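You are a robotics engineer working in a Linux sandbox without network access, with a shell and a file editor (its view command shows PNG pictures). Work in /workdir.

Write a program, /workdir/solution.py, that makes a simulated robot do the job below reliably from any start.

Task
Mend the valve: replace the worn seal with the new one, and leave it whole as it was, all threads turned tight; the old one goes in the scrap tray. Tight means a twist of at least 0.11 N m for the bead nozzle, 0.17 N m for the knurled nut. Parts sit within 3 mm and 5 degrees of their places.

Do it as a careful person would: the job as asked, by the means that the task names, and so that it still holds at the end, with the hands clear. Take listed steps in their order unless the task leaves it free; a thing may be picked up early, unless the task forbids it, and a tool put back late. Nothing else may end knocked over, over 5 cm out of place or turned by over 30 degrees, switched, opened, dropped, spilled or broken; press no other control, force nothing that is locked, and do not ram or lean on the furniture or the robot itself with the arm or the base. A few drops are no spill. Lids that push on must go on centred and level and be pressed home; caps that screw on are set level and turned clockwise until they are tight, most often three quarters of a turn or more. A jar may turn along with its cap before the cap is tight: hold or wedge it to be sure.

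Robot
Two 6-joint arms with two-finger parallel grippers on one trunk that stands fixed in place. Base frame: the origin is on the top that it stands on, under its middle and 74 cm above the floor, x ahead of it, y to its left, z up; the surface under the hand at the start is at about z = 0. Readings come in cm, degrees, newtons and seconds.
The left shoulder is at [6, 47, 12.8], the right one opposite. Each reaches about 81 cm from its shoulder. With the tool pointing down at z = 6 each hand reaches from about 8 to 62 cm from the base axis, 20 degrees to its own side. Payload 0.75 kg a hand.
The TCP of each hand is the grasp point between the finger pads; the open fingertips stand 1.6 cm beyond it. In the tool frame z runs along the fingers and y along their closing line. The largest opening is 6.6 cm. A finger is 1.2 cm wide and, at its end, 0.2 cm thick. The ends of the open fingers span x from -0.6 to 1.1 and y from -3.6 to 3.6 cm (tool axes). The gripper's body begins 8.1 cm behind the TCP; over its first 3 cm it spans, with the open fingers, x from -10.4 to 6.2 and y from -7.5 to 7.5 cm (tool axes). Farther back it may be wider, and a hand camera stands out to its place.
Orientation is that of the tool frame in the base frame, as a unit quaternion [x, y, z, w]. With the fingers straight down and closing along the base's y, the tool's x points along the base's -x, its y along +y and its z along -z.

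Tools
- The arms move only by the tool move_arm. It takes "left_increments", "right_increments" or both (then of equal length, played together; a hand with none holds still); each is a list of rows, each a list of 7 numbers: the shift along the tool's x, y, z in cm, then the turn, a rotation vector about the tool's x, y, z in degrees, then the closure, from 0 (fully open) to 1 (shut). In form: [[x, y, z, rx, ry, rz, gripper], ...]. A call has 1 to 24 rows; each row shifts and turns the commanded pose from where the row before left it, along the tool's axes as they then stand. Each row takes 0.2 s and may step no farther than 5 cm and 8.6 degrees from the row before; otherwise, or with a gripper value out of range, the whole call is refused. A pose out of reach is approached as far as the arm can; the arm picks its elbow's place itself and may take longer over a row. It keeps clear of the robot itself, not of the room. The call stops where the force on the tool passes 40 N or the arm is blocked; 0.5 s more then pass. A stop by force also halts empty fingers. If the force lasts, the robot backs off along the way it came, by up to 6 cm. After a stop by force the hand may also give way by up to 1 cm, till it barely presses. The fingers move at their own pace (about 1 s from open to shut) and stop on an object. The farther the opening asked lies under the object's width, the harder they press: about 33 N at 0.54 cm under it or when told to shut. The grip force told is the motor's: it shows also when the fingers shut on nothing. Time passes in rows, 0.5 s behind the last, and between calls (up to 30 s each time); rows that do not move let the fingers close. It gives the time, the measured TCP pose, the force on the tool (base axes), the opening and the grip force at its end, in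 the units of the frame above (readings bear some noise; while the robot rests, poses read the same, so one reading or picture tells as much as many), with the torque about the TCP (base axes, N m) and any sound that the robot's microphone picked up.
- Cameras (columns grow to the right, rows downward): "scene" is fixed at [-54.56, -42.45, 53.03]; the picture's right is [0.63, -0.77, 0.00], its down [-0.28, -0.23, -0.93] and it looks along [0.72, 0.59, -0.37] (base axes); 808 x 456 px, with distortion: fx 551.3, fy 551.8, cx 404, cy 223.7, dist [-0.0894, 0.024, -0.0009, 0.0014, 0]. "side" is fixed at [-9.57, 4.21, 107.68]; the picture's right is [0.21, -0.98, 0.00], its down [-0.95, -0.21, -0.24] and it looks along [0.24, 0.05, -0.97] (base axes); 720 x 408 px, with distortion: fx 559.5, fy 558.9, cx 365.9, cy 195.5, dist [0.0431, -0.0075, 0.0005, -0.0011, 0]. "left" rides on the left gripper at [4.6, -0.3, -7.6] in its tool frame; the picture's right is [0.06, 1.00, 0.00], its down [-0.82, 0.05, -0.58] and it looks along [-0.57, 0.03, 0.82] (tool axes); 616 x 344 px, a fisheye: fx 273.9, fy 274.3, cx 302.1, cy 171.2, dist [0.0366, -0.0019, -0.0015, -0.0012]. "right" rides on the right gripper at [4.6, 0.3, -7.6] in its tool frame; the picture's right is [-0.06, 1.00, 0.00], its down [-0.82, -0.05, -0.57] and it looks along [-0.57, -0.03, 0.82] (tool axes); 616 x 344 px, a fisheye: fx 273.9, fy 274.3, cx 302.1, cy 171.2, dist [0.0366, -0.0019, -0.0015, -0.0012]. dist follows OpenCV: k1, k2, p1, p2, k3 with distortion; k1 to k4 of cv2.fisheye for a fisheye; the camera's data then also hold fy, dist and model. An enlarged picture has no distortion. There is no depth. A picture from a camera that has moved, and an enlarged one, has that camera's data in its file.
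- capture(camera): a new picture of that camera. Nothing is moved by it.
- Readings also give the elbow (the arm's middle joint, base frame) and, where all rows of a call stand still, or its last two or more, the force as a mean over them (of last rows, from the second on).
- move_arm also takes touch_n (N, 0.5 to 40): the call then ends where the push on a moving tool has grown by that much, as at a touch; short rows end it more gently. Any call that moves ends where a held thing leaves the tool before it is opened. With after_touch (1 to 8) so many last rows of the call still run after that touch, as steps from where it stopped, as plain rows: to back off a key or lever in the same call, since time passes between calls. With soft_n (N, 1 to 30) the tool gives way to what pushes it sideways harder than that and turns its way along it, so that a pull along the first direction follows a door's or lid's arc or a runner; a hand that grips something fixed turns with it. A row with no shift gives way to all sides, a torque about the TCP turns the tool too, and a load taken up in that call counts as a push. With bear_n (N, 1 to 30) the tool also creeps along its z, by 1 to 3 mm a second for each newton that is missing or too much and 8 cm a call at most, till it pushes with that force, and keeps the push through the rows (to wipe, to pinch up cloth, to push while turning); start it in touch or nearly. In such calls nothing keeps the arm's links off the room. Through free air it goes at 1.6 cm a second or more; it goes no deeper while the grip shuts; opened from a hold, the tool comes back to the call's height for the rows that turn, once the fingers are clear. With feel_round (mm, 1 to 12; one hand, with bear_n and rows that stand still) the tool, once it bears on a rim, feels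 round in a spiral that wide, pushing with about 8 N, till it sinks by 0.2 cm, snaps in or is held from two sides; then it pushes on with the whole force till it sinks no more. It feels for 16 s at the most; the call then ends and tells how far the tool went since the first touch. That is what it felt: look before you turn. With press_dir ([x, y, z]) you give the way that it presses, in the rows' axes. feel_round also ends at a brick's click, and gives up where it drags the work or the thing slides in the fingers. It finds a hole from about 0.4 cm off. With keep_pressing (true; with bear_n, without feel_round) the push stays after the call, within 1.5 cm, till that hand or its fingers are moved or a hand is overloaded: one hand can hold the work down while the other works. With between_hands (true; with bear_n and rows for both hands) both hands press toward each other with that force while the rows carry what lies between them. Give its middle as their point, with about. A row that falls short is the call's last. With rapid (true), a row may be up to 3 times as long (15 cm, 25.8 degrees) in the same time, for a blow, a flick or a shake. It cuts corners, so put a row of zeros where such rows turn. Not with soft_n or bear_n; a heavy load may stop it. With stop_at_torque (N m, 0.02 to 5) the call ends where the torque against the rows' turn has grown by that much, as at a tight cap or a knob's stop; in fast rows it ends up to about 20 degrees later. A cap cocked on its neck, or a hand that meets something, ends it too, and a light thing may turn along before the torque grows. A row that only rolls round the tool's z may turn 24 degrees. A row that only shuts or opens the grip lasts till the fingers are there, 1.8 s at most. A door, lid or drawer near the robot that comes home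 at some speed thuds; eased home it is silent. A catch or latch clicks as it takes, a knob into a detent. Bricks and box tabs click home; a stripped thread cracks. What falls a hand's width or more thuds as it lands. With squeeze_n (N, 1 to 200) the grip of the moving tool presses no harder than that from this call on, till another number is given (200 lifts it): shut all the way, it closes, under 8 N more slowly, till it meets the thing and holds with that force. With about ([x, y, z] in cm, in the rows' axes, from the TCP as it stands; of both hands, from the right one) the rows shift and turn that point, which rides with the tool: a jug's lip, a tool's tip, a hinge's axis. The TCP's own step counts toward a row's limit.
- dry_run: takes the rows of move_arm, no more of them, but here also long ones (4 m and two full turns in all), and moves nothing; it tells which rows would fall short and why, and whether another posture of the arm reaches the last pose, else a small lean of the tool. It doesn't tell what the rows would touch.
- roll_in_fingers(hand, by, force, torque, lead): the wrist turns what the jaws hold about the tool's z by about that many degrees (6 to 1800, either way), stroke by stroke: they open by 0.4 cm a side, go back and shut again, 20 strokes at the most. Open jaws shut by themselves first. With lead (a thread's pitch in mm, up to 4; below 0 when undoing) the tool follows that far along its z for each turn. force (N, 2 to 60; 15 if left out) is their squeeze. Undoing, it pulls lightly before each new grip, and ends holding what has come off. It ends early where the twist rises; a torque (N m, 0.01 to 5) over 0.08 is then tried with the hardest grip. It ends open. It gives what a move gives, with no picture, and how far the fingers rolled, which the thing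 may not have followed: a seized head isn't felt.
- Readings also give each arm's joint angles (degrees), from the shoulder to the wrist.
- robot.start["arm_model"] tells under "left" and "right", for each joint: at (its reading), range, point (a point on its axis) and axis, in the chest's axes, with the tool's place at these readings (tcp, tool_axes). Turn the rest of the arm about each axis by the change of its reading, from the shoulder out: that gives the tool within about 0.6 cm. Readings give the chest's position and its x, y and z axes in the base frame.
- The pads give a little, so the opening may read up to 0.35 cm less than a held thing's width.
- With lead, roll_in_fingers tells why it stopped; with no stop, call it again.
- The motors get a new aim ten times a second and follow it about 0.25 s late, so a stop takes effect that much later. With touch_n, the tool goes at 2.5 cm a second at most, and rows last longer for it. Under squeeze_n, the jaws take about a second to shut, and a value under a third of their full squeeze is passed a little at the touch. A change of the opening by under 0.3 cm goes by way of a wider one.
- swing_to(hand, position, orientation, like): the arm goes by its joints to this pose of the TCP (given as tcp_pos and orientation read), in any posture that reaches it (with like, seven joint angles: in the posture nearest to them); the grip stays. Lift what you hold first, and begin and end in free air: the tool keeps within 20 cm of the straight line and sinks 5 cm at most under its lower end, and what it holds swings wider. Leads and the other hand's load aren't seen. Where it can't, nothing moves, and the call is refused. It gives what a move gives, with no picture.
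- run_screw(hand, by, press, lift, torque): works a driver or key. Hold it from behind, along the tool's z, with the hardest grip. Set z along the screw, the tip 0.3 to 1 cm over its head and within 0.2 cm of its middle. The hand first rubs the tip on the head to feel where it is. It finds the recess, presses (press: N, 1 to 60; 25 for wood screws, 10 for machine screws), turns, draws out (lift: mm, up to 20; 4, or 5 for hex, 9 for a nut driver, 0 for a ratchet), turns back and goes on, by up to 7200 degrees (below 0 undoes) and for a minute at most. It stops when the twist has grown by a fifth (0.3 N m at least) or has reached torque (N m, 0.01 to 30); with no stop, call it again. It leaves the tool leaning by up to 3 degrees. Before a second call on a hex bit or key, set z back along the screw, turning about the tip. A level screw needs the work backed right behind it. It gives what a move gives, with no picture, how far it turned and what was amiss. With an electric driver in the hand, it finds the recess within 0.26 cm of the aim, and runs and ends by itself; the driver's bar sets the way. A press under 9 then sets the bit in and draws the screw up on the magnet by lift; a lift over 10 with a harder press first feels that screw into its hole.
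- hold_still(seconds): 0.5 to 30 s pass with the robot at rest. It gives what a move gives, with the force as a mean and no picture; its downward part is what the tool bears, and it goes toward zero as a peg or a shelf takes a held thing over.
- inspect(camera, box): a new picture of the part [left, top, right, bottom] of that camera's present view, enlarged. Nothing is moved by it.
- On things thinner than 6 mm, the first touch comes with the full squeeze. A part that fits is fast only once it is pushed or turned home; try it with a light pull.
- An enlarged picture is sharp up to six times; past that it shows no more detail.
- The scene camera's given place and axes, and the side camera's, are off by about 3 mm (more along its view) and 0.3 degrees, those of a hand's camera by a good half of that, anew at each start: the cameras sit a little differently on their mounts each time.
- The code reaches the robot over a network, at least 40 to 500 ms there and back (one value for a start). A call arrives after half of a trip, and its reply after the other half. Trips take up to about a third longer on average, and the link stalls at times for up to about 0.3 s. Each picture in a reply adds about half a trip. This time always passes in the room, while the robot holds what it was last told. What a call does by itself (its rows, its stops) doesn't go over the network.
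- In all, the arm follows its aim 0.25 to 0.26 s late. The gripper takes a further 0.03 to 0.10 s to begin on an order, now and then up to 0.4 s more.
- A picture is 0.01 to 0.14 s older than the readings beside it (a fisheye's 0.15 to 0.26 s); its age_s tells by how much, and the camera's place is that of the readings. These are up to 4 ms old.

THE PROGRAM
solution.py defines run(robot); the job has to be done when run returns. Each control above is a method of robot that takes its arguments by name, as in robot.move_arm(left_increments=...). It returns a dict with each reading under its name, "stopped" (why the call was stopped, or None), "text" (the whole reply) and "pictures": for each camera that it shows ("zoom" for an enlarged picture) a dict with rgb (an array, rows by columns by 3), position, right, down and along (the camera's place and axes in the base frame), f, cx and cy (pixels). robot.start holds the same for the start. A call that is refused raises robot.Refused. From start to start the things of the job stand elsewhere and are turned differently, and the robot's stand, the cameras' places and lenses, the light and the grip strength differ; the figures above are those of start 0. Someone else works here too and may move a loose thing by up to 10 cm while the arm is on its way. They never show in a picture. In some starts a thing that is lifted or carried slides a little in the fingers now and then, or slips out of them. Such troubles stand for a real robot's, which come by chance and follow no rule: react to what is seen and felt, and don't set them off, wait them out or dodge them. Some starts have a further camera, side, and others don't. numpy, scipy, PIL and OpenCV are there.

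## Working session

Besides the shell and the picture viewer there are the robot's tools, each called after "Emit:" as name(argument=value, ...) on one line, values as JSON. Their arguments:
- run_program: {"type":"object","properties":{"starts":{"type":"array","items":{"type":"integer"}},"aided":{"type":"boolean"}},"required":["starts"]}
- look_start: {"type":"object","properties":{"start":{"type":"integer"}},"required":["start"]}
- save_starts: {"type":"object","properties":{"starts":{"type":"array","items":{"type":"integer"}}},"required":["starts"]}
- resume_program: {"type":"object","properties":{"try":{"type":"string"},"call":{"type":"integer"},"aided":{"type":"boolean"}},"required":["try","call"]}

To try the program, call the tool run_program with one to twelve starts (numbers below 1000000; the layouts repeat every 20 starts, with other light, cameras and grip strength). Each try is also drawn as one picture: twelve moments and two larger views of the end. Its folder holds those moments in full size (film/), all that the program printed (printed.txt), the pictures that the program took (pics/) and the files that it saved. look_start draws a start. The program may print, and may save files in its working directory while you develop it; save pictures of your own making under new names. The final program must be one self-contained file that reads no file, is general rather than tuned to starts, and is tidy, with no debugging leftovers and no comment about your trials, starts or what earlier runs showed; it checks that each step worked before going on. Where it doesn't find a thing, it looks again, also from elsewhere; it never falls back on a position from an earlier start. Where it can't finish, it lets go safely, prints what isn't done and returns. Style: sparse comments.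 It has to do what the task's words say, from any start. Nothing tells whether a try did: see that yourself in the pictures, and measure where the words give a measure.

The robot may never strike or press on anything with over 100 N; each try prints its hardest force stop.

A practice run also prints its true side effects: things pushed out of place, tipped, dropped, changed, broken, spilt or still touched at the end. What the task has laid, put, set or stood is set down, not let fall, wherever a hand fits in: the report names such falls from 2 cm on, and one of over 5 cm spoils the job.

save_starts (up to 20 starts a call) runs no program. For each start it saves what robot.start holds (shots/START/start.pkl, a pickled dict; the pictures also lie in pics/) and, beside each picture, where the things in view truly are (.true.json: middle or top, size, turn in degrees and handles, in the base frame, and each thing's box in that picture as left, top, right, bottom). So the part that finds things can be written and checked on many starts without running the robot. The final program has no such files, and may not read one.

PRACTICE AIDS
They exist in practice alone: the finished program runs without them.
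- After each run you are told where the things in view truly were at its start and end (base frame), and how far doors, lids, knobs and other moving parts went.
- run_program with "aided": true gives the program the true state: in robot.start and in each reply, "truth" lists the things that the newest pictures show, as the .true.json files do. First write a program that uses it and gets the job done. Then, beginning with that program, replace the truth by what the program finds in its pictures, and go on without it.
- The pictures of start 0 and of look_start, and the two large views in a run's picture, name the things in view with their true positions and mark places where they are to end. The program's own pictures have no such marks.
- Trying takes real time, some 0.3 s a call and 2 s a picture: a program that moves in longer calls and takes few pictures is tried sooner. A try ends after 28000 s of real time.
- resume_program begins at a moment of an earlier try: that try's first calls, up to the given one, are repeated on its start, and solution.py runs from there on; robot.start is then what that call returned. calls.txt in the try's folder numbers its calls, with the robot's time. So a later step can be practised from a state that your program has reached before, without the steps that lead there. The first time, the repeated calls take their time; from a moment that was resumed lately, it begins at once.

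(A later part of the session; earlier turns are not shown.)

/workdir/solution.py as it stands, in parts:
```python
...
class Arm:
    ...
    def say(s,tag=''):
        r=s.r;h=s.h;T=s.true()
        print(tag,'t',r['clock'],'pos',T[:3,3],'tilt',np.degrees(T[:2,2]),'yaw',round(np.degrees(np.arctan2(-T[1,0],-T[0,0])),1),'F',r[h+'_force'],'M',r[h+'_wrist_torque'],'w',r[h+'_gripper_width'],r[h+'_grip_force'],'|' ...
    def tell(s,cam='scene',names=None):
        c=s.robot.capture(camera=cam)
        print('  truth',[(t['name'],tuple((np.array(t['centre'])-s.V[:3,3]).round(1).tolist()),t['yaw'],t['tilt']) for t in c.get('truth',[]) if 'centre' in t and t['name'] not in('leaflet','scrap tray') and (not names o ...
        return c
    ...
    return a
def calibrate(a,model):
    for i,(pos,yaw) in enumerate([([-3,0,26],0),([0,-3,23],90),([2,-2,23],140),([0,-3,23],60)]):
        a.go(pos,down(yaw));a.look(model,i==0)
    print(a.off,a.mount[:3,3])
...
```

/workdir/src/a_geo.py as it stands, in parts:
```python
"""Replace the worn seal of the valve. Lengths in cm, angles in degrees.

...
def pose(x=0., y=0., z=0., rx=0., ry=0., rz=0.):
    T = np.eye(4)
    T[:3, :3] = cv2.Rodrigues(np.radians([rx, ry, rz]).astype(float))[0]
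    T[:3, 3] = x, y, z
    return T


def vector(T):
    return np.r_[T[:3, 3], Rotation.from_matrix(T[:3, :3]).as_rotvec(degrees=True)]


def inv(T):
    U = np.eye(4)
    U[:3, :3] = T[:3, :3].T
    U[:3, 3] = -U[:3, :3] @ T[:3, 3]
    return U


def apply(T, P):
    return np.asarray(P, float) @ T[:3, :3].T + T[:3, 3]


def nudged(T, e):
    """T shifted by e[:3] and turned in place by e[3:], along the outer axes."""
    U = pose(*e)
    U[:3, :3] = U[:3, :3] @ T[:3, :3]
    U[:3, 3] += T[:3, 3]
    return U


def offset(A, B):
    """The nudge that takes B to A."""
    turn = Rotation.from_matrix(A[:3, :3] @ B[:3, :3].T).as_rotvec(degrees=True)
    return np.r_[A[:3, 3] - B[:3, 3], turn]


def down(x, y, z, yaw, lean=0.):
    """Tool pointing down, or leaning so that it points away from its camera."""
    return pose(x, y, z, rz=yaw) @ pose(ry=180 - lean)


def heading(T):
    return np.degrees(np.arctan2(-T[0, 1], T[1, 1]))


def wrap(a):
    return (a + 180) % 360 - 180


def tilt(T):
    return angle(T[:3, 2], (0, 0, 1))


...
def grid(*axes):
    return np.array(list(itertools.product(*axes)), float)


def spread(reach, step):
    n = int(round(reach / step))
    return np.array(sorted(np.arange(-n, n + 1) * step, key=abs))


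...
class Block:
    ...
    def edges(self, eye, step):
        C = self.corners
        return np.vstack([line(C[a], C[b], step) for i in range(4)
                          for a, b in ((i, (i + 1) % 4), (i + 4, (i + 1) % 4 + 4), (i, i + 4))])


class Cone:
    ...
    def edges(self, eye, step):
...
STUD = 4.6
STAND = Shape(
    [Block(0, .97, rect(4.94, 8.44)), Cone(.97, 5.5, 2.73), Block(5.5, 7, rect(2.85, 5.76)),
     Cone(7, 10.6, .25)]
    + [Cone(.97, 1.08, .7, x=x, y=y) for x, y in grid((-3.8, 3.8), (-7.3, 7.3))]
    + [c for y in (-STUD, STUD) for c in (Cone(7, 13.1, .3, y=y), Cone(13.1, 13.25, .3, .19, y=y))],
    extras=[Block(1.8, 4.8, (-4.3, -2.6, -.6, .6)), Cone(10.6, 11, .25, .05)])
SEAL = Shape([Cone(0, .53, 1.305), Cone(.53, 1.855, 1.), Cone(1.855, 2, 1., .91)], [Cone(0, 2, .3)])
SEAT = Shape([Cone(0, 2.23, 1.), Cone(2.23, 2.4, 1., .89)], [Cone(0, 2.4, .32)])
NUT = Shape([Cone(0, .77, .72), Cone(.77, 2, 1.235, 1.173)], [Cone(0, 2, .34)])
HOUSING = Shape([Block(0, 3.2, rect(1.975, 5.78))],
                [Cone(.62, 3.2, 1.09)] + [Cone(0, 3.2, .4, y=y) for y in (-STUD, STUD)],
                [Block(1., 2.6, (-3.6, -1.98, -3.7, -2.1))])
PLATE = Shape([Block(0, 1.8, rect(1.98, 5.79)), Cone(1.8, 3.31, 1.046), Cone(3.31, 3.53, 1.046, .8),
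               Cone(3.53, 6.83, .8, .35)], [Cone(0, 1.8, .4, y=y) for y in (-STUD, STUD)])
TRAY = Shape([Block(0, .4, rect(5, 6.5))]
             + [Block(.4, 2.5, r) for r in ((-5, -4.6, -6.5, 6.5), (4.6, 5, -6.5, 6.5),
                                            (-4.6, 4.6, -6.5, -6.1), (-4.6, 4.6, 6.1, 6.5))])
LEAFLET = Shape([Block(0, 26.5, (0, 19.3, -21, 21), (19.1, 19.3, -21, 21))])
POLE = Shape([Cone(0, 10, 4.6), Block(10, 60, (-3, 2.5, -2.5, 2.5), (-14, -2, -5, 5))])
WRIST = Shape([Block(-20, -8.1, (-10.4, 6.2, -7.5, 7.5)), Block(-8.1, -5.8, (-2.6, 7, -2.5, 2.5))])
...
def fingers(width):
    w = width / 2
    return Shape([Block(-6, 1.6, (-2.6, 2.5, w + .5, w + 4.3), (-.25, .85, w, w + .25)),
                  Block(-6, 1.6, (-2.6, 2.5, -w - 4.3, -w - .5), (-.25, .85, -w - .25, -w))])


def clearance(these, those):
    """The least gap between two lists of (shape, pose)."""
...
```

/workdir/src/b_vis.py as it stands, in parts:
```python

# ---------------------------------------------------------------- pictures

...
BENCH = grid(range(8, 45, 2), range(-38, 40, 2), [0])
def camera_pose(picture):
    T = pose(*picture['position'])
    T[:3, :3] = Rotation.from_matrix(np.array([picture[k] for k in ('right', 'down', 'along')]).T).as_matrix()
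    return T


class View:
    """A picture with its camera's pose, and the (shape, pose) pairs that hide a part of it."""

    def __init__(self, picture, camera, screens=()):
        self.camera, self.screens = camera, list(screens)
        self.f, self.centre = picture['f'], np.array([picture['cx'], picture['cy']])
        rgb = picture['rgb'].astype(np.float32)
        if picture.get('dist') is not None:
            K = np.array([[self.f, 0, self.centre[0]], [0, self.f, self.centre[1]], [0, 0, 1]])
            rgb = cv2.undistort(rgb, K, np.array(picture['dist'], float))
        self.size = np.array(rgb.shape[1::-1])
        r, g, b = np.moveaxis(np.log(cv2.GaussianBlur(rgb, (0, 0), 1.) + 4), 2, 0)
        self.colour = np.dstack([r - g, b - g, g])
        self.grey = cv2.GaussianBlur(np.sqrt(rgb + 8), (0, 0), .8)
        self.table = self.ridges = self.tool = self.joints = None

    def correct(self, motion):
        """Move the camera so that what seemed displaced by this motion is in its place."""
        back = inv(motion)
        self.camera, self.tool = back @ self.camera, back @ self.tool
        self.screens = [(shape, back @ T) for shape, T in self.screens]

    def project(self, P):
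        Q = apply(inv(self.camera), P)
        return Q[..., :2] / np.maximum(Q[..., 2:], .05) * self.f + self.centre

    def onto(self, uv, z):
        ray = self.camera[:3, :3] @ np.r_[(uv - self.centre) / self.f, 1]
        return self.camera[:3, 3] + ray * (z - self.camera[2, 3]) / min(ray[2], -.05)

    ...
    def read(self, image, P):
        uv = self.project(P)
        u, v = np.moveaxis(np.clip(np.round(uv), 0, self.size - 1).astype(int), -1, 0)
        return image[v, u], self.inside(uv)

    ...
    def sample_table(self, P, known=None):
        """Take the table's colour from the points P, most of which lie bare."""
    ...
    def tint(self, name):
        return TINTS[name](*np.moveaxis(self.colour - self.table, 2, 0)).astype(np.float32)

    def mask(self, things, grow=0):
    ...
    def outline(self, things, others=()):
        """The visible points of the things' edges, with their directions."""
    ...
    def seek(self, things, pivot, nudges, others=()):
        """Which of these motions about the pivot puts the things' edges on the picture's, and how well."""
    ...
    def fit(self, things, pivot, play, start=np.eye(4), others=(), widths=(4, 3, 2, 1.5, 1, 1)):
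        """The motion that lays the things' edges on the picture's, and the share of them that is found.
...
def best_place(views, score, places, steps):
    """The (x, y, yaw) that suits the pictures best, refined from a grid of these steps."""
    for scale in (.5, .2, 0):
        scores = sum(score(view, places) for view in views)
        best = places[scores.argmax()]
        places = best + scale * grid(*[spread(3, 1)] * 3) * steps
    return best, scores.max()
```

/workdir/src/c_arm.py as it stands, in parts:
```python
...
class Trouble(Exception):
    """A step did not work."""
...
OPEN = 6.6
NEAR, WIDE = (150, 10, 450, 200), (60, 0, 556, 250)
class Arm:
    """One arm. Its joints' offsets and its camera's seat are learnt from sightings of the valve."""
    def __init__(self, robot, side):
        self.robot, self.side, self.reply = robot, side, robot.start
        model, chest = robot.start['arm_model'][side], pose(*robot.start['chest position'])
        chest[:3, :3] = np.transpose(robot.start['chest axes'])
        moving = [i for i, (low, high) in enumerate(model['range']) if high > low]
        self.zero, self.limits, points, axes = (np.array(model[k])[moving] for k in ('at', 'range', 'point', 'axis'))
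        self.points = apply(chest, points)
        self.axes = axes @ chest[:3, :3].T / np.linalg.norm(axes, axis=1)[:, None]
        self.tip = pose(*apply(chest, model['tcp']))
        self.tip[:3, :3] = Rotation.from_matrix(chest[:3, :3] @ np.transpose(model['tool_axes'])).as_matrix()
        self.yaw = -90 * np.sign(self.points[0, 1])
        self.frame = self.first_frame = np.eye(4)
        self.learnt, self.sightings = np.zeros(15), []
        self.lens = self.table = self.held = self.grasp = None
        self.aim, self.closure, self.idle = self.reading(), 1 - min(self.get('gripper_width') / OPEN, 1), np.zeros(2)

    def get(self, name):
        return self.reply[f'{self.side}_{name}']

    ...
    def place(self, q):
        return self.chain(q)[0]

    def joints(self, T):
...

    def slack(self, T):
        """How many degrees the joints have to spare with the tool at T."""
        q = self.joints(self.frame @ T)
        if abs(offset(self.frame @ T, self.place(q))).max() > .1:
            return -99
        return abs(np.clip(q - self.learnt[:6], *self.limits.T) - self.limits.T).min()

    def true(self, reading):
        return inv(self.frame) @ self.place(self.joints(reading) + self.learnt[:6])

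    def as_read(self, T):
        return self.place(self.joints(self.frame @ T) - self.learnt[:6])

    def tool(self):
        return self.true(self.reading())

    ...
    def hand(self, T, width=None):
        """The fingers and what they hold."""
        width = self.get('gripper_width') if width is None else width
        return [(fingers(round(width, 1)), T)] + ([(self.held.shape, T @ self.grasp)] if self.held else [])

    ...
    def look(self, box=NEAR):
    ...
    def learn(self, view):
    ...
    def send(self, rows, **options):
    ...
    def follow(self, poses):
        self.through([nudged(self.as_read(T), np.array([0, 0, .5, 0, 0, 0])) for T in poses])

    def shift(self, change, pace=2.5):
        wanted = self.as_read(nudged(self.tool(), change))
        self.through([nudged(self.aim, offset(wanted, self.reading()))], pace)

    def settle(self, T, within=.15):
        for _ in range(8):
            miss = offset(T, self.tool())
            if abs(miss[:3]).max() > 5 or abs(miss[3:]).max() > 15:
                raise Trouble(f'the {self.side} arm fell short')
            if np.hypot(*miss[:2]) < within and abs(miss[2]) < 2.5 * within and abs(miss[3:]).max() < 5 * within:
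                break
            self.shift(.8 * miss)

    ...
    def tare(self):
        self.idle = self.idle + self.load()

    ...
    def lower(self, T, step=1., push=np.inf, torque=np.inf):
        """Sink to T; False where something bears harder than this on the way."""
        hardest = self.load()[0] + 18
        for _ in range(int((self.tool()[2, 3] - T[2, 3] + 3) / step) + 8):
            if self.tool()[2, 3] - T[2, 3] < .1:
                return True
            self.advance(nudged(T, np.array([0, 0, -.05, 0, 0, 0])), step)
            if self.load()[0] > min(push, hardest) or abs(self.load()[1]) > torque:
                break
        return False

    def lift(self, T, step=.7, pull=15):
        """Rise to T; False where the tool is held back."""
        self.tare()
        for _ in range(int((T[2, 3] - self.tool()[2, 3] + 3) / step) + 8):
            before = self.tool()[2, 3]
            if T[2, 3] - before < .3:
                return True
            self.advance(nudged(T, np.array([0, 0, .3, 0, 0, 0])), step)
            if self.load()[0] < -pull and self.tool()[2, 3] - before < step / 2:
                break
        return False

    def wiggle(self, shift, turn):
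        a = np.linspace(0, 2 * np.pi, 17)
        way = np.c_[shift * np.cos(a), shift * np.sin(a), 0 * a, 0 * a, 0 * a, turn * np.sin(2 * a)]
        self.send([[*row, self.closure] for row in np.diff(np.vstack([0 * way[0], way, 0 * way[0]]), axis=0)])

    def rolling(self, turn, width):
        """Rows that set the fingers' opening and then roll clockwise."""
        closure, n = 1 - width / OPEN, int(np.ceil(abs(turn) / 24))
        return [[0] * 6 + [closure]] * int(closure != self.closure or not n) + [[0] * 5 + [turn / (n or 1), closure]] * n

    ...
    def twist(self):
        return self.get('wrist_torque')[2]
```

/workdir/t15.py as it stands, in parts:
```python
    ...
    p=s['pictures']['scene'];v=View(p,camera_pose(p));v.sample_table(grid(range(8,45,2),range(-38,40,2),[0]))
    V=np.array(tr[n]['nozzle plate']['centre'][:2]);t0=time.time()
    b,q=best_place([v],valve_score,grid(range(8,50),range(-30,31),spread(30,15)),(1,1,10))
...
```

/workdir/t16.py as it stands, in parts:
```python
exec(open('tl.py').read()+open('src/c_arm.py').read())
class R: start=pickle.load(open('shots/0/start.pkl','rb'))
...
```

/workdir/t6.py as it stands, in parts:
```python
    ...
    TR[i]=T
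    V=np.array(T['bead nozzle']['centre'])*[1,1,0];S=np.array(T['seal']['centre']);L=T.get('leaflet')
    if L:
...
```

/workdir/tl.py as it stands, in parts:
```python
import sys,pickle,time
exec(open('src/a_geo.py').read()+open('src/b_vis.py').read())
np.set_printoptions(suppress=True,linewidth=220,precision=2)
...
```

```bash
cd /workdir && python3 - <<'E'
s=open('src/c_arm.py').read()
i=s.index('    def slack(');j=s.index('    def true(')
s=s[:i]+'''    def bend(self, T):
        """How far the elbow is from straight with the tool at T; below zero out of reach."""
        shoulder, elbow, wrist = self.points[[1, 2, 4]]
        stretched = np.linalg.norm(elbow - shoulder) + np.linalg.norm(wrist - elbow)
        share = np.linalg.norm(apply(self.frame @ T @ inv(self.tip), wrist) - shoulder) / stretched
        return 2 * np.degrees(np.arccos(share)) - max(self.learnt[2], 0) if share < 1 else 100 * (1 - share)

    def reaches(self, T, bend=17):
        if self.bend(T) < bend:
            return False
        q = self.joints(self.frame @ T) - self.learnt[:6]
        return (q > self.limits[:, 0] + 3).all() and (q < self.limits[:, 1] - 3).all()

    def eased(self, T):
        """T, leaned away from the shoulder if the arm cannot reach it otherwise."""
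        x, y = T[:2, 3] - self.shoulder()
        for lean in np.arange(0, 30, .5):
            U = nudged(T, np.array([0, 0, 0, y, -x, 0]) * lean / np.hypot(x, y))
            if self.bend(U) > 18:
                break
        return U

    def between(self, A, B):
        """Poses from A to B, turning the way that the wrist can."""
        out = np.degrees(np.arctan2(*(B[:2, 3] - self.shoulder())[::-1]))
        yaws = [out + wrap(heading(T) - out) for T in (A, B)]
        A, B = (nudged(T, np.array([0, 0, 0, 0, 0, -yaw])) for T, yaw in zip((A, B), yaws))
        change, turn = offset(B, A), yaws[1] - yaws[0]
        n = int(max(np.linalg.norm(change[:3]) / 2.4, (np.linalg.norm(change[3:]) + abs(turn)) / 7.5)) + 1
        return [self.eased(nudged(nudged(A, change * k), np.array([0, 0, 0, 0, 0, yaws[0] + turn * k])))
                for k in np.arange(1, n + 1) / n]

'''+s[j:]
s=s.replace('''        miss = offset(T, self.tool())
        self.shift(np.r_[.5 * miss[:2], np.clip(miss[2], -step, step), .5 * miss[3:]], max(.2, step / 2))''','''        here = self.tool()
        z = np.clip(T[2, 3], here[2, 3] - step, here[2, 3] + step)
        self.shift(offset(self.eased(raised(T, z - T[2, 3])), here) * [.5, .5, 1, .5, .5, .5], max(.2, step / 2))''')
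s=s.replace("nudged(self.as_read(T), np.array([0, 0, .5, 0, 0, 0]))","raised(self.as_read(T), .5)").replace("nudged(T, np.array([0, 0, -.05, 0, 0, 0]))","raised(T, -.05)").replace("nudged(T, np.array([0, 0, .3, 0, 0, 0]))","raised(T, .3)")
s=s.replace("            miss = offset(T, self.tool())\n            if abs(miss[:3])","            miss = offset(self.eased(T), self.tool())\n            if abs(miss[:3])")
s=s.replace("nudged(T, np.array([0, 0, 0, 0, 0, -yaw]))","turned(T, -yaw)").replace('''self.eased(nudged(nudged(A, change * k), np.array([0, 0, 0, 0, 0, yaws[0] + turn * k])))
                for k''','''self.eased(turned(nudged(A, change * k), yaws[0] + turn * k)) for k''')
open('src/c_arm.py','w').write(s)
s=open('src/a_geo.py').read()
s=s.replace('''def offset(A, B):''','''def raised(T, by):
    return pose(z=by) @ T


def turned(T, by):
    return nudged(T, np.array([0, 0, 0, 0, 0, by]))


def offset(A, B):''')
open('src/a_geo.py','w').write(s)
E
cat > src/d_bench.py <<'E'


# ---------------------------------------------------------------- the bench

class Thing:
    """width, grip: the fingers' gap on it and the TCP's height over its foot.
    home: its pose in the valve. entry: the height at which it meets the valve on the way there."""

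    def __init__(self, name, shape, tint=None, width=0., grip=0., home=None, entry=0.):
        self.name, self.shape, self.tint, self.width, self.grip = name, shape, tint, width, grip
        self.home, self.entry, self.pose = home, entry, home
        self.long = shape.radius > 3
        self.height = shape.corners[:, 2].max()
        self.opening = width + 1.3

    def on_valve(self):
        return self.pose is not None and self.pose[2, 3] > 5

    def seated(self):
        if self.pose is None:
            return False
        miss = offset(self.pose, self.home)
        return abs(miss[:3]).max() < .3 and tilt(self.pose) < 3 and (abs(miss[5]) < 4 or not self.long)


class Bench:
    """Where things are, and how the arms look at them and move among them."""

    def __init__(self, robot):
        self.robot, self.arm = robot, None
        self.arms = [Arm(robot, 'right'), Arm(robot, 'left')]
        self.nuts = [Thing('knurled nut', NUT, 'black', 2.4, 2.1, pose(0, y, 12), 13.25) for y in (-STUD, STUD)]
        self.plate = Thing('nozzle plate', PLATE, 'blue', 3.97, 2., pose(z=10.2), 13.25)
        self.seat = Thing('needle seat', SEAT, 'brass', 1.95, 2.9, pose(z=9), 11)
        self.housing = Thing('valve housing', HOUSING, 'steel', 3.96, 2.4, pose(z=7), 13.25)
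        self.worn = Thing('worn seal', SEAL, 'brown', 1.93, 2.35, pose(z=7), 11)
        self.seal = Thing('new seal', SEAL, 'green', 1.93, 2.35, pose(z=7), 11)
        self.seal.pose = None
        self.tray, self.leaflet, self.pole = Thing('scrap tray', TRAY, 'red'), Thing('leaflet', LEAFLET), Thing('pole', POLE)
        self.things = [*self.nuts, self.plate, self.seat, self.housing, self.worn, self.seal,
                       self.tray, self.leaflet, self.pole]

    def placed(self, *but):
        return [(STAND, pose())] + [(t.shape, t.pose) for t in self.things if t.pose is not None and t not in but]

    def valve(self):
        return [(STAND, pose())] + [(t.shape, t.pose) for t in self.things if t.on_valve()]

    # -- seeing

    def fixed_views(self, frame):
        views = []
        for name in ('scene', 'side'):
            if name in self.robot.start['pictures']:
                picture = self.robot.capture(camera=name)['pictures'][name]
                views.append(View(picture, inv(frame) @ camera_pose(picture)))
                views[-1].sample_table(apply(inv(frame), BENCH))
        return views

    def find_valve(self):
        views = self.fixed_views(pose())
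        x, y, yaw = best_place(views, valve_score, grid(range(8, 50), range(-30, 31), spread(30, 15)), (1, 1, 10))[0]
        T, fits = pose(x, y, rz=yaw), []
        things = [(shape, T @ U) for shape, U in self.valve()]
        for view in views:
            M = view.seek(things, T, grid(spread(4, .25), spread(4, .25), [0], [0], [0], spread(12, 3)))[0]
            fits.append(view.fit(things, T, [3, 3, .3, .3, .3, 10], M, widths=(2, 1.5, 1, 1)))
        M, quality = max(fits, key=lambda fit: fit[1])
        if quality < .55:
            return False
        frame = pose(*(M @ T)[:2, 3], rz=heading(M @ T))
        for arm in self.arms:
            arm.frame = arm.first_frame = frame
        self.pole.pose = inv(frame)
        return True

    def find_leaflet(self, view):
        places = grid(range(2, 40, 2), range(-40, 41, 2), spread(45, 5))
        (x, y, yaw), score = best_place([view, *self.fixed_views(self.arm.frame)], leaflet_score, places, (2, 2, 5))
        if score > .6:
            self.leaflet.pose = pose(x, y, rz=yaw)

    def sight(self, view, doubt=0):
        """Correct the view and the arm by the valve's edges. doubt: degrees that the camera may be off."""
        things, M = self.valve(), np.eye(4)
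        if doubt:
            turns = grid([0], [0], spread(1, 1), spread(doubt, .5), spread(doubt, .5), spread(.6 * doubt, 2))
            M = view.seek(things, view.camera, turns)[0]
        M, quality = view.fit(things, pose(z=11), np.repeat([.3, 1], 3) * (1 + doubt), M,
                              widths=(6, 4, 3, 2, 1.5, 1, 1))
        if quality > .55:
            view.correct(M)
            self.arm.learn(view)
        return quality > .55

    def spot(self, view, thing, T, reach=1.):
        """Look for a thing near the pose T, and note where it is."""
        things, others, pivot = [(thing.shape, T)], self.placed(thing), pose(*T[:3, 3])
        across, turns = spread(reach, max(.08, reach / 20)), spread(6 * reach, 1.5) if thing.long else [0]
        M = view.seek(things, pivot, grid(across, across, [0], [0], [0], turns), others)[0]
        M, quality = view.fit(things, pivot, [reach, reach, .4, .7, .7, 5 * reach if thing.long else .1], M, others)
        found = quality > .5 and view.share(thing.tint, thing.shape, M @ T, others) > .15
        if found:
            thing.pose = M @ T
        return found

    def hints(self, view, thing):
        """Poses at which a patch of the thing's colour and size lies on the table, the likeliest first."""
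        coloured = (view.tint(thing.tint) > .5) & ~view.mask(view.screens + self.placed(thing), 2)
        count, labels = cv2.connectedComponents(coloured.astype(np.uint8))
        hints = []
        for label in np.flatnonzero(np.bincount(labels.ravel())[1:] > 20) + 1:
            uv = np.argwhere(labels == label)[:, ::-1]
            P = np.array([view.onto(p, min(thing.height, 3) * .7)[:2] for p in uv[::len(uv) // 200 + 1]])
            middle, _, yaw = cv2.minAreaRect(P.astype(np.float32))
            x, y, _ = apply(self.arm.frame, [*middle, 0])
            for turn in (0, 90) if thing.long else (-yaw,):
                T = pose(*middle, rz=yaw + turn)
                area = view.mask([(thing.shape, T)])
                overlap = (area & (labels == label)).sum() / (area | (labels == label)).sum()
                if -5 < x < 65 and abs(y) < 58 and overlap > .15:
                    hints.append((overlap, T))
        return [T for _, T in sorted(hints, key=lambda hint: -hint[0])]

    def measure(self, view):
        """Find how the held part sits in the fingers."""
        arm = self.arm
        things, view.screens = view.screens[1:], view.screens[:1]
        pivot = view.tool @ pose(.3, 0, .8)
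        play = [1, .15, 1, .7, 10, .7 if arm.held.long else .1]
        slid = view.seek(things, pivot, grid(spread(1, .1), [0], spread(1, .1), [0], spread(20, 2.5), [0]))[0]
        kept, other = (view.fit(things, pivot, play, start) for start in (np.eye(4), slid))
        M, quality = other if other[1] > kept[1] + .02 else kept
        if quality < .45:
            raise Trouble(f'the {arm.held.name} sits badly in the fingers')
        arm.grasp = inv(view.tool) @ M @ things[0][1]
        view.screens = arm.hand(view.tool)

    # -- moving

    def room(self, arm, T, *but, width=None):
        return clearance(arm.hand(T, width) + [(WRIST, T)], self.placed(*but))

    def travel(self, goal, within=.3):
        """Go up as far as needed, across, and down to the goal."""
        arm = self.arm
        start, way = arm.tool(), None
        needed = min(1.5, self.room(arm, start) - .1, self.room(arm, arm.eased(goal)) - .1)
        middle = (start[:2, 3] + goal[:2, 3]) / 2
        for via in [None, *sorted(grid(spread(12, 6), spread(12, 6)), key=np.linalg.norm)[1:]]:
            for z in np.arange(min(start[2, 3], goal[2, 3]), max(start[2, 3], goal[2, 3], 26) + 1.5, 1.5):
                A, B = (raised(T, max(z - T[2, 3], 0)) for T in (start, goal))
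                stops = [A, B] if via is None else [A, pose(*middle + via, z) @ pose(*-B[:3, 3]) @ B, B]
                legs = [arm.between(a, b) for a, b in zip(stops, stops[1:])]
                if all(self.room(arm, T) > needed for leg in legs for T in leg[::-1]) \
                        and all(arm.reaches(T) for leg in legs for T in leg[::-3]):
                    way = A, legs, B
                    break
            if way:
                break
        else:
            raise Trouble(f'the {arm.side} arm has no free way')
        A, legs, B = way
        if A[2, 3] > start[2, 3]:
            arm.follow(arm.between(start, raised(A, .6)))
            arm.settle(raised(A, .3), .4)
        for leg in legs:
            arm.follow(leg)
        if B[2, 3] > goal[2, 3]:
            arm.settle(B, .4)
            arm.follow(arm.between(B, goal))
        arm.settle(goal, within)

    def rest(self, arm):
        self.arm = arm
        self.travel(inv(arm.frame) @ down(28, -44 * np.sign(arm.yaw), 30, 0), 1.)

    def use(self, arm):
        """Make this the working arm, with the other out of its way."""
        if arm is not self.arm:
            self.rest(next(other for other in self.arms if other is not arm))
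            self.arm = arm
        if len(arm.sightings) < 4:
            self.calibrate()

    def aiming(self, target, z, yaw):
        """A tool pose at the height z whose camera looks at the target, backed off as far as the reach asks."""
        arm = self.arm
        for back in range(0, 30, 2):
            away = arm.shoulder() - target[:2]
            xy = target[:2] + back * away / np.linalg.norm(away)
            if back:
                yaw += np.clip(wrap(np.degrees(np.arctan2(*-away[::-1])) - yaw), -8, 8)
            T = down(*xy, z, yaw) @ pose(.3 * (z - target[2]) - 1)
            if arm.reaches(T, 25) and self.room(arm, T) > 3:
                return T
        raise Trouble(f'the {arm.side} arm finds no place to look from')

    def calibrate(self):
        arm = self.arm
        arm.grip(OPEN)
        for z, turn in ((29, -90), (24, -40), (23, 45), (22, 0), (26, 0), (26, -60), (25, 20)):
            self.travel(self.aiming(np.array([0, 0, 10.]), z, arm.yaw + turn * np.sign(arm.yaw)), 1.)
            if self.sight(arm.look(), 4 if arm.sightings else 10) and self.leaflet.pose is None:
                self.find_leaflet(arm.look(WIDE))
            if len(arm.sightings) >= 4:
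                return
        raise Trouble(f'the {arm.side} hand does not see the valve')

    def nearest(self, T):
        """The working arm if it reaches T with ease, else the one that reaches it better."""
        if self.arm and self.arm.bend(T) > 32:
            return self.arm
        return max(self.arms, key=lambda arm: round(arm.bend(T), 1))

    def search(self, thing):
        """Find a thing on the table: near its last place, in the fixed cameras, then from above the whole bench."""
        last, thing.pose = thing.pose, None

        def seen_from(target):
            if not self.arm.held:
                self.use(self.nearest(down(*target[:2], 12, 0)))
            self.travel(self.aiming(np.array([*target[:2], 1.]), 16, self.arm.yaw), 1.)
            view = self.arm.look(WIDE)
            for T in self.hints(view, thing)[:3]:
                self.travel(self.aiming(np.array([*T[:2, 3], 1.]), 12, self.arm.yaw), 1.)
                if self.spot(self.arm.look(), thing, T, 2.):
                    return True
            return False

        if last is not None and seen_from(last[:3, 3]):
            return
        for view in self.fixed_views(self.arm.frame):
            if any(seen_from(T[:3, 3]) for T in self.hints(view, thing)[:2]):
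                return
        for x, y in ((18, -25), (35, -25), (15, 0), (35, 25), (18, 25)):
            if seen_from(apply(inv(self.arm.frame), [x, y, 0])):
                return
        raise Trouble(f'the {thing.name} is nowhere to be seen')
E
cat > src/e_job.py <<'E'


# ---------------------------------------------------------------- the job

SWING = 96
NUT_TORQUE, NOZZLE_TORQUE = .17, .11


class Job(Bench):

    def holding(self, T, yaw=None):
        """The tool's pose that holds its part at T; a round part leaves the yaw free."""
        arm = self.arm
        U = inv(arm.grasp)
        return T @ U if arm.held.long else pose(*T[:3, 3], rz=(arm.yaw if yaw is None else yaw) - heading(U)) @ U

    def gripping(self, part, T, yaw):
        """The tool's pose for a grip on a part that stands at T."""
        return down(*T[:2, 3], T[2, 3] + part.grip, yaw) @ pose(-.25 * (part.shape is not NUT))

    def yaws(self, arm, part, T):
        if part.long:
            return sorted((heading(T) + 90, heading(T) - 90), key=lambda yaw: abs(wrap(yaw - arm.yaw)))
        return arm.yaw + spread(135, 15)

    def grip_for(self, arm, part, T, room=1.2):
        for yaw in self.yaws(arm, part, T):
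            grip = self.gripping(part, T, yaw)
            tools = grip, arm.eased(raised(grip, 5))
            if all(clearance([(fingers(part.opening), U), (WRIST, U)], self.placed(part)) > room for U in tools) \
                    and arm.reaches(grip, 30):
                return grip
        return None

    def parking(self, part, arms):
        """A free place on the table near the valve where these arms can take the part again."""
        others = self.placed(part)
        toward = np.mean([arm.shoulder() for arm in arms], 0)
        toward = 8 * toward / np.linalg.norm(toward)
        for gap, room in ((3.7, 1.8), (2.5, 1.2)):
            for x, y in sorted(grid(spread(30, 1.5), spread(33, 1.5)), key=lambda p: np.linalg.norm(p - toward)):
                T = pose(x, y)
                if clearance([(part.shape, T)], others) > gap and apply(self.arm.frame, T[:3, 3])[0] > 7:
                    grips = [self.grip_for(arm, part, T, room) for arm in arms]
                    if all(grip is not None and abs(wrap(heading(grip) - arm.yaw)) < 50
                           for grip, arm in zip(grips, arms)):
                        return T, heading(grips[0])
        raise Trouble(f'there is no room for the {part.name}')

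    def shut_on(self, part):
        arm = self.arm
        arm.grip()
        if abs(arm.get('gripper_width') - part.width) > .35:
            raise Trouble(f'the fingers missed the {part.name}')
        grasp = inv(arm.tool()) @ part.pose
        middle = apply(grasp, [0, 0, min(part.grip - .8, part.height)])
        arm.held, arm.grasp, part.pose = part, pose(y=-middle[1]) @ grasp, None

    def let_go(self, T):
        """Open, rise, and see where the part has come to rest."""
        arm, part = self.arm, self.arm.held
        arm.held, part.pose = None, T
        arm.grip(part.opening)
        self.back_off(5)
        view = arm.look()
        if part.on_valve():
            part.pose = None
            self.sight(view)
            part.pose = T
        if not self.spot(view, part, T):
            raise Trouble(f'the {part.name} is not where it was put')

    def back_off(self, by):
        here = self.arm.tool()
        self.arm.lift(raised(here, by), 2.)

    def pick(self, part):
        """Take a part from the table."""
        for _ in range(4):
            if part.pose is None:
                self.search(part)
            arm = self.arm
            grips = (self.grip_for(arm, part, part.pose, room) for room in (1.2, .6, .1))
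            grip = next((grip for grip in grips if grip is not None), None)
            if grip is None:
                raise Trouble(f'the {arm.side} hand cannot get at the {part.name}')
            arm.grip(part.opening)
            yaw, over = heading(grip), min(part.height, 3.2) + 2.4 - part.grip
            self.travel(raised(grip, over + 4))
            for height in (over, 0):
                if not self.spot(arm.look(), part, part.pose):
                    self.search(part)
                    break
                yaw += wrap(2 * (heading(part.pose) + 90 - yaw)) / 2 * part.long
                grip = self.gripping(part, part.pose, yaw)
                arm.settle(raised(grip, arm.tool()[2, 3] - grip[2, 3]))
                arm.tare()
                if not arm.lower(raised(grip, height), 1.5 if height else .7, 15 if height else 9):
                    raise Trouble(f'the fingers met something over the {part.name}')
            else:
                self.shut_on(part)
                self.back_off(3.5)
                return
        raise Trouble(f'the {part.name} keeps moving')

    def put(self, T, yaw):
        """Set the held part down on the table or in the tray."""
        arm = self.arm
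        self.travel(self.holding(raised(T, 4), yaw))
        self.measure(arm.look())
        arm.tare()
        if not arm.lower(self.holding(raised(T, .9), yaw), 1., 15):
            raise Trouble(f'something lies under the {arm.held.name}')
        arm.tare()
        arm.lower(self.holding(raised(T, -.7), yaw), .3, 4)
        here = arm.tool() @ arm.grasp
        self.let_go(pose(*here[:2, 3], T[2, 3], rz=heading(here)))

    def park(self, arms=None):
        self.put(*self.parking(self.arm.held, arms or [self.arm]))

    def reach_into_valve(self, part, grip):
        """Lower the open fingers round a part of the valve."""
        arm = self.arm
        arm.grip(part.opening)
        top = 14.6 if part.shape is NUT else 13.3
        self.travel(raised(grip, top + 4 - grip[2, 3]), .15)
        view = arm.look()
        if not self.sight(view):
            raise Trouble('the valve cannot be made out')
        arm.settle(raised(grip, arm.tool()[2, 3] - grip[2, 3]))
        arm.tare()
        if not arm.lower(grip, .9, 12):
            raise Trouble(f'the fingers met something over the {part.name}')

    def pull_off(self, part):
        """Draw a part up out of the valve."""
        arm = self.arm
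        self.reach_into_valve(part, self.gripping(part, part.pose, self.yaws(arm, part, part.pose)[0]))
        self.shut_on(part)
        self.withdraw()

    def withdraw(self):
        arm, part = self.arm, self.arm.held
        for attempt in range(5):
            self.measure(arm.look())
            if arm.lift(self.holding(raised(part.home, max(part.entry, 12) + 1.8 - part.home[2, 3]))):
                return
            arm.shift(np.array([0, 0, -.5, 0, 0, 0]))
            arm.wiggle(.35 + .05 * attempt, 3 * part.long)
        raise Trouble(f'the {part.name} sticks in the valve')

    def push_home(self, T, yaw=None):
        """Lower the held part into the valve, wiggling it where it catches."""
        arm, part = self.arm, self.arm.held
        at = lambda z: self.holding(raised(T, z - T[2, 3]), yaw)
        foot = lambda: (arm.tool() @ arm.grasp)[2, 3]
        self.travel(at(max(part.entry + 3, 15)), .15)
        for _ in range(5):
            view = arm.look()
            self.measure(view)
            if not part.long:
                self.sight(view)
            arm.settle(at(foot()), .12)
            arm.tare()
            if arm.lower(at(part.entry + .4), .5, 12):
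                arm.tare()
                caught = []
                while len(caught) < 3 or caught[-3] - caught[-1] > .5:
                    arm.lower(at(T[2, 3] - .5), .3, 3.5, .16 if part.long else np.inf)
                    if foot() < T[2, 3] + .25:
                        return
                    caught.append(foot())
                    arm.wiggle(.3 + .1 * min(len(caught), 3), 3 * part.long)
                self.measure(arm.look())
                if foot() < T[2, 3] + .25:
                    return
            self.withdraw()
            arm.lift(at(part.entry + 2.5))
        raise Trouble(f'the {part.name} does not go in')

    def fit_in(self, part):
        self.pick(part)
        aim = part.home
        if part is self.seat:
            aim = pose(*self.housing.pose[:2, 3] * .7) @ aim
        self.push_home(aim)
        self.let_go(part.home)
        if not part.seated():
            raise Trouble(f'the {part.name} is not seated')

    def unscrew(self, nut):
        arm = self.arm
        start = down(*nut.home[:2, 3], 14.5, arm.yaw - SWING / 2)
        self.reach_into_valve(nut, start)
        for strokes in (26, 3, 3, 4, 6):
            for stroke in range(strokes):
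                if stroke % 6 == 0:
                    arm.settle(start, .12)
                arm.send(arm.rolling(-SWING, 0) + [[0] * 6 + [1]] + arm.rolling(SWING, nut.opening), squeeze_n=200)
            arm.settle(raised(start, .15), .12)
            nut.pose = raised(nut.home, .6)
            self.shut_on(nut)
            if arm.lift(raised(start, 2.2), .5, 10):
                return
            arm.lower(start, .5)
            arm.held, nut.pose = None, nut.home
            arm.grip(nut.opening)
        raise Trouble('a nut does not come off')

    def screw_on(self, nut):
        arm = self.arm
        self.pick(nut)
        start = down(*nut.home[:2, 3], 14.3, arm.yaw + SWING / 2)
        self.push_home(raised(nut.home, .6), heading(start))
        arm.held, nut.pose = None, raised(nut.home, .6)
        arm.grip(nut.opening)
        twists = []
        for stroke in range(40):
            if stroke % 6 == 0:
                arm.settle(turned(start, -SWING * bool(stroke)), .12)
            back = arm.rolling(-SWING, nut.opening) + [[0] * 6 + [1 - nut.opening / OPEN]] if stroke else []
            arm.send(back + [[0] * 6 + [1]] + arm.rolling(SWING, 0)[-4:], squeeze_n=15)
            twists.append(arm.twist())
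            if abs(arm.get('gripper_width') - nut.width) > .35:
                raise Trouble('the nut is not on its stud')
            if stroke > 3 and twists[-1] > np.median(twists) + .09:
                break
            if stroke % 6 == 5:
                arm.grip(nut.opening)
        arm.grip(nut.opening)
        nut.pose = nut.home
        self.tighten(nut, turned(start, -SWING / 2), SWING, NUT_TORQUE)
        self.back_off(4)
        view = arm.look()
        self.sight(view)
        if not (self.spot(view, nut, nut.home) and nut.seated()):
            raise Trouble('the nut is not down on the plate')

    def tighten(self, part, T, swing, torque):
        """Twist clockwise in small steps till the wrist tells half as much again as this torque."""
        arm = self.arm
        for _ in range(6):
            arm.follow(arm.between(arm.tool(), turned(T, swing / 2)))
            arm.settle(turned(T, swing / 2), .1)
            idle = []
            for _ in range(3):
                arm.send(arm.rolling(3, part.opening))
                idle.append(arm.twist())
            arm.grip()
            twists = []
            while len(twists) < (swing - 10) / 4 and not min(twists[-2:] or [0]) > 1.5 * torque:
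                arm.send(arm.rolling(4, 0))
                twists.append(arm.twist() - np.mean(idle[1:]))
            arm.grip(part.opening)
            if np.median(twists[-3:]) > 1.25 * torque:
                return
        raise Trouble(f'the {part.name} does not get tight')

    def tighten_nozzle(self):
        nozzle = Thing('bead nozzle', PLATE, width=2.1)
        grip = down(*self.plate.pose[:2, 3], 14, self.arm.yaw)
        self.reach_into_valve(nozzle, grip)
        self.tighten(nozzle, grip, 50, NOZZLE_TORQUE)
        self.back_off(6)

    def tray_place(self, arm):
        for x, y in grid(spread(2, 1), spread(3, 1.5)):
            T = self.tray.pose @ pose(x, y)
            T = pose(*T[:2, 3], .4)
            grip = self.grip_for(arm, self.worn, T, .3)
            if grip is not None:
                return T, heading(grip)
        raise Trouble('the scrap tray is out of reach')

    def scrap(self):
        self.search(self.tray)
        self.pick(self.worn)
        self.travel(self.aiming(np.array([*self.tray.pose[:2, 3], 1.]), 12, self.arm.yaw), 1.)
        view = self.arm.look()
        if not self.spot(view, self.tray, self.tray.pose):
            self.search(self.tray)
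        self.put(*self.tray_place(self.arm))

    def centre_arm(self):
        return max(self.arms, key=lambda arm: round(arm.bend(down(0, 0, 18, 0)) + (arm is self.arms[0]) * 5))

    def steps(self):
        def start():
            if not self.find_valve():
                raise Trouble('the valve is nowhere to be seen')
            self.use(self.centre_arm())

        def fetch():
            self.search(self.seal)
            if self.grip_for(self.centre_arm(), self.seal, self.seal.pose) is None:
                self.pick(self.seal)
                self.park([self.arm, self.centre_arm()])

        def off(part):
            self.use(self.nearest(down(*part.home[:2, 3], 17.5, 0)) if part in self.nuts else self.centre_arm())
            (self.unscrew if part in self.nuts else self.pull_off)(part)
            self.park([self.arm, self.arms[1]] if part is self.worn else None)
            part.keeper = self.arm

        def on(part):
            self.use(part.keeper if part in self.nuts else self.centre_arm())
            (self.screw_on if part in self.nuts else self.fit_in)(part)

        def nozzle():
            self.use(self.nearest(down(0, 0, 18, 0)))
            self.tighten_nozzle()

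        def finish():
            self.rest(self.arm)

        P = functools.partial
        nuts = self.nuts[::1 if self.arms[0].frame[1, 3] > 2 else -1]
        return [start, fetch, *[P(off, p) for p in (*self.nuts, self.plate, self.seat, self.housing, self.worn)],
                *[P(on, p) for p in (self.seal, self.housing, self.seat, self.plate, *self.nuts[::-1])],
                nozzle, self.scrap, finish]


def run(robot):
    job = Job(robot)
    for step in job.steps():
        step()
E
cat > dev.py <<'E'


# ================================================================ development only
import os, pickle, time, traceback, glob
np.set_printoptions(suppress=True, linewidth=250, precision=2)
exec(open('/workdir/devlib.py').read())
E
cat > devlib.py <<'E'
CFG=dict(stop=99,verbose=True);exec(open('/workdir/cfg.py').read())
class Spy:
    def __init__(s,robot): s.robot=robot;s.start=robot.start;s.Refused=robot.Refused;s.n=0;s.clock=robot.start['clock'];s.truth={};s.last=robot.start
    def __getattr__(s,name):
        def f(**k):
            r=getattr(s.robot,name)(**k);s.n+=1;s.clock=r.get('clock',s.clock)
            if 'truth' in r: s.truth=r['truth']
            if name=='inspect' or name=='capture': s.pic=list(r['pictures'].values())[0]
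            if r.get('stopped'): log('STOP',r['stopped'][:150])
            for l in r['text'].split('\n'):
                if any(w in l for w in('thud','crack','click','sound','heard','short')): log('TEXT',l[:200])
            return r
        return f
SPY=JOB=None;NP=[0]
def log(*a): print('%4d %6.1f'%(SPY.n,SPY.clock),*a,flush=True)
def brief(T): return 'p%s t%s y%.1f'%(T[:3,3],np.degrees(T[:2,2]*np.sign(T[2,2])).round(1),heading(T))
def truth_of(name):
    name={'new seal':'seal'}.get(name,name);V=JOB.V
    return [((np.array(t['centre'])-V).round(2).tolist(),t['yaw']+90,t['tilt']) for t in SPY.truth if t['name']==name and 'centre' in t] if V is not None else []
def overlay(view,things,tag,others=()):
    im=(255*(view.rgb/255.)**.8).astype(np.uint8)
    if things:
        for u,w in view.project(view.outline(things,others)[:,:3]).round().astype(int): im[max(w-1,0):w+1,max(u-1,0):u+1]=(255,255,0)
    cv2.putText(im,'%d %s'%(SPY.n,tag),(5,20),0,.6,(255,0,0),2)
    cv2.imwrite('o%04d_%s.jpg'%(SPY.n,tag.split()[0]),im[...,::-1],[1,88])
def wrapm(cls,name,after=None,before=None):
    f=getattr(cls,name)
    def g(self,*a,**k):
        st=before(self,*a,**k) if before else None
        r=f(self,*a,**k)
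        if after: after(self,r,st,*a,**k)
        return r
    setattr(cls,name,g)
def _vi(self,r,st,picture,*a,**k): self.rgb=picture['rgb'];self.meta={k:v for k,v in picture.items() if k!='rgb'};self.q=[]
wrapm(View,'__init__',_vi)
wrapm(View,'fit',lambda s,r,st,*a,**k:s.q.append((round(r[1],2))))
wrapm(View,'share',lambda s,r,st,*a,**k:s.q.append('sh%.2f'%r))
def _look(arm,view,st,*a,**k):
    pickle.dump(dict(jpg=cv2.imencode('.jpg',view.rgb,[1,97])[1],meta=view.meta,camera=view.camera,tool=view.tool,joints=view.joints,side=arm.side,width=arm.get('gripper_width'),held=arm.held and arm.held.name,grasp=arm.grasp,table=view.table,truth=SPY.truth,V=JOB.V,poses=[t.pose for t in JOB.things],frame=arm.frame),open('v%04d.pkl'%SPY.n,'wb'))
wrapm(Arm,'look',_look)
def _sight(s,r,cam,view,*a,**k):
    log('sight',s.arm.side,r,view.q,'corr',vector(pose(z=-11)@cam@inv(view.camera)@pose(z=11)),'left',vector(pose(z=-11)@inv(s.arm.frame)@s.arm.place(view.joints+s.arm.learnt[:6])@s.arm.lens@pose(*s.arm.learnt[6:12])@inv(view.camera)@pose(z=11)));overlay(view,s.valve(),'sight');view.q=[]
wrapm(Bench,'sight',_sight,lambda s,view,*a,**k:view.camera)
def _spot(s,r,st,view,thing,T,*a,**k):
    log('spot',thing.name,r,view.q,brief(thing.pose) if r else '','exp',T[:3,3],'TRUE',truth_of(thing.name));overlay(view,[(thing.shape,thing.pose if r else T)],'spot %s %s'%(thing.name,r),s.placed(thing));view.q=[]
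wrapm(Bench,'spot',_spot)
def _meas(s,r,g0,view,*a,**k):
    a=s.arm;T=view.tool@a.grasp;P=pose(.3,0,.8)
    log('measure',a.held.name,view.q,'slid',vector(inv(P)@a.grasp@inv(g0)@P),'g',a.grasp[:3,3],'tilt %.1f'%np.degrees(a.grasp[0,2]),brief(T),'TRUE',truth_of(a.held.name));v=view.screens;view.screens=v[:1];overlay(view,v[1:],'measure');view.screens=v;view.q=[]
wrapm(Bench,'measure',_meas,lambda s,*a,**k:s.arm.grasp)
def _hints(s,r,st,view,thing): log('hints',thing.name,[T[:2,3] for T in r[:4]]);overlay(view,[(thing.shape,T) for T in r[:4]],'hints '+thing.name)
wrapm(Bench,'hints',_hints)
wrapm(Bench,'find_leaflet',lambda s,r,st,view:(log('leaflet',s.leaflet.pose is not None and (s.leaflet.pose@pose(9.65))[:2,3],s.leaflet.pose is not None and heading(s.leaflet.pose),truth_of('leaflet')),overlay(view,[(LEAFLET,s.leaflet.pose)] if s.leaflet.pose is not None else [],'leaflet')))
wrapm(Bench,'calibrate',lambda s,r,st:log('calib',s.arm.side,s.arm.learnt,s.arm.frame[:2,3]))
wrapm(Bench,'travel',lambda s,r,st,goal,*a:log('travel',s.arm.side,brief(goal),'miss',offset(s.arm.tool(),s.arm.eased(goal)),'calls',SPY.n-st),lambda s,*a:SPY.n)
def state(a):
    T=a.tool();return brief(T@a.grasp if a.held else T),'load',a.load(),'F',a.get('force'),'Mz',a.twist(),'w',a.get('gripper_width'),a.get('grip_force')
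if CFG['verbose']: wrapm(Arm,'advance',lambda s,r,st,*a:log('   adv',*state(s)))
for n in('lower','lift','wiggle','grip'): wrapm(Arm,n,lambda s,r,st,*a,n=n,**k:log(' ',n,r,*state(s)))
def _send(s,r,st,rows,**k):
    if len(rows) and abs(np.array(rows)[:,:5]).max()==0 and abs(np.array(rows)[:,5]).max()>0: log('   roll',brief(s.tool()),'Mz',s.twist(),'F',s.get('force'),'w',s.get('gripper_width'),s.get('grip_force'))
wrapm(Arm,'send',_send)
for n in('pick','put','pull_off','withdraw','push_home','unscrew','screw_on','tighten','search','rest'):
    wrapm(Job,n,None,lambda s,*a,n=n,**k:log('>>',n,*[getattr(x,'name',getattr(x,'side','')) for x in a]))
def dump(job):
    ix=lambda t:job.things.index(t)
    enc=lambda v:('T',ix(v)) if isinstance(v,Thing) else ('A',job.arms.index(v)) if isinstance(v,Arm) else ('V',v)
    return dict(arm=enc(job.arm),V=job.V,things=[{k:enc(v) for k,v in vars(t).items() if k in('pose','keeper')} for t in job.things],
        arms=[{k:enc(v) for k,v in vars(a).items() if k not in('robot','reply')} for a in job.arms])
def load(job,d):
    dec=lambda e:job.things[e[1]] if e[0]=='T' else job.arms[e[1]] if e[0]=='A' else e[1]
    job.arm=dec(d['arm']);job.V=d['V']
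    for o,s in zip(job.things+job.arms,d['things']+d['arms']):
        for k,v in s.items(): setattr(o,k,dec(v))
def run(robot):
    global SPY,JOB
    first=0;ck=None;t0=time.time()
    if 'arm_model' not in robot.start or robot.start['clock']>1:
        ck=pickle.load(open(CFG['resume'],'rb'));robot.start.setdefault('arm_model',ck['model']);robot.start['pictures']={c:None for c in ck['cams']}
    SPY=Spy(robot);JOB=job=Job(SPY);job.V=None
    for t in robot.start.get('truth',[]):
        if t['name']=='nozzle plate': job.V=np.array([*t['centre'][:2],0])
    if ck: load(job,ck['job']);first=ck['step'];SPY.n=ck['n']
    log('begin',time.strftime('%X'),job.V,list(robot.start['pictures']))
    try:
        for i,step in enumerate(job.steps()):
            if i<first: continue
            pickle.dump(dict(job=dump(job),step=i,n=SPY.n,model=robot.start['arm_model'],cams=list(robot.start['pictures'])),open('ck%02d_call%d.pkl'%(i,SPY.n),'wb'))
            if i>=CFG['stop']: break
            log('==== step',i,'real %.0f cpu %.0f'%(time.time()-t0,time.process_time()));step()
        log('DONE',time.strftime('%X'))
    except Exception:
        traceback.print_exc(file=__import__('sys').stdout);log('FAILED',time.strftime('%X'))
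E
echo "CFG.update(stop=2)" > cfg.py
cat > mk.sh <<'E'
#!/bin/sh
cd /workdir
cat src/a_geo.py src/b_vis.py src/c_arm.py src/d_bench.py src/e_job.py > final.py
if [ "$1" = final ]; then cp final.py solution.py; else cat final.py dev.py > solution.py; fi
python3 -m py_compile solution.py && (python3 -m pyflakes final.py 2>/dev/null; wc -l final.py)
E
chmod +x mk.sh; ./mk.sh
```

```text
1265 final.py
```

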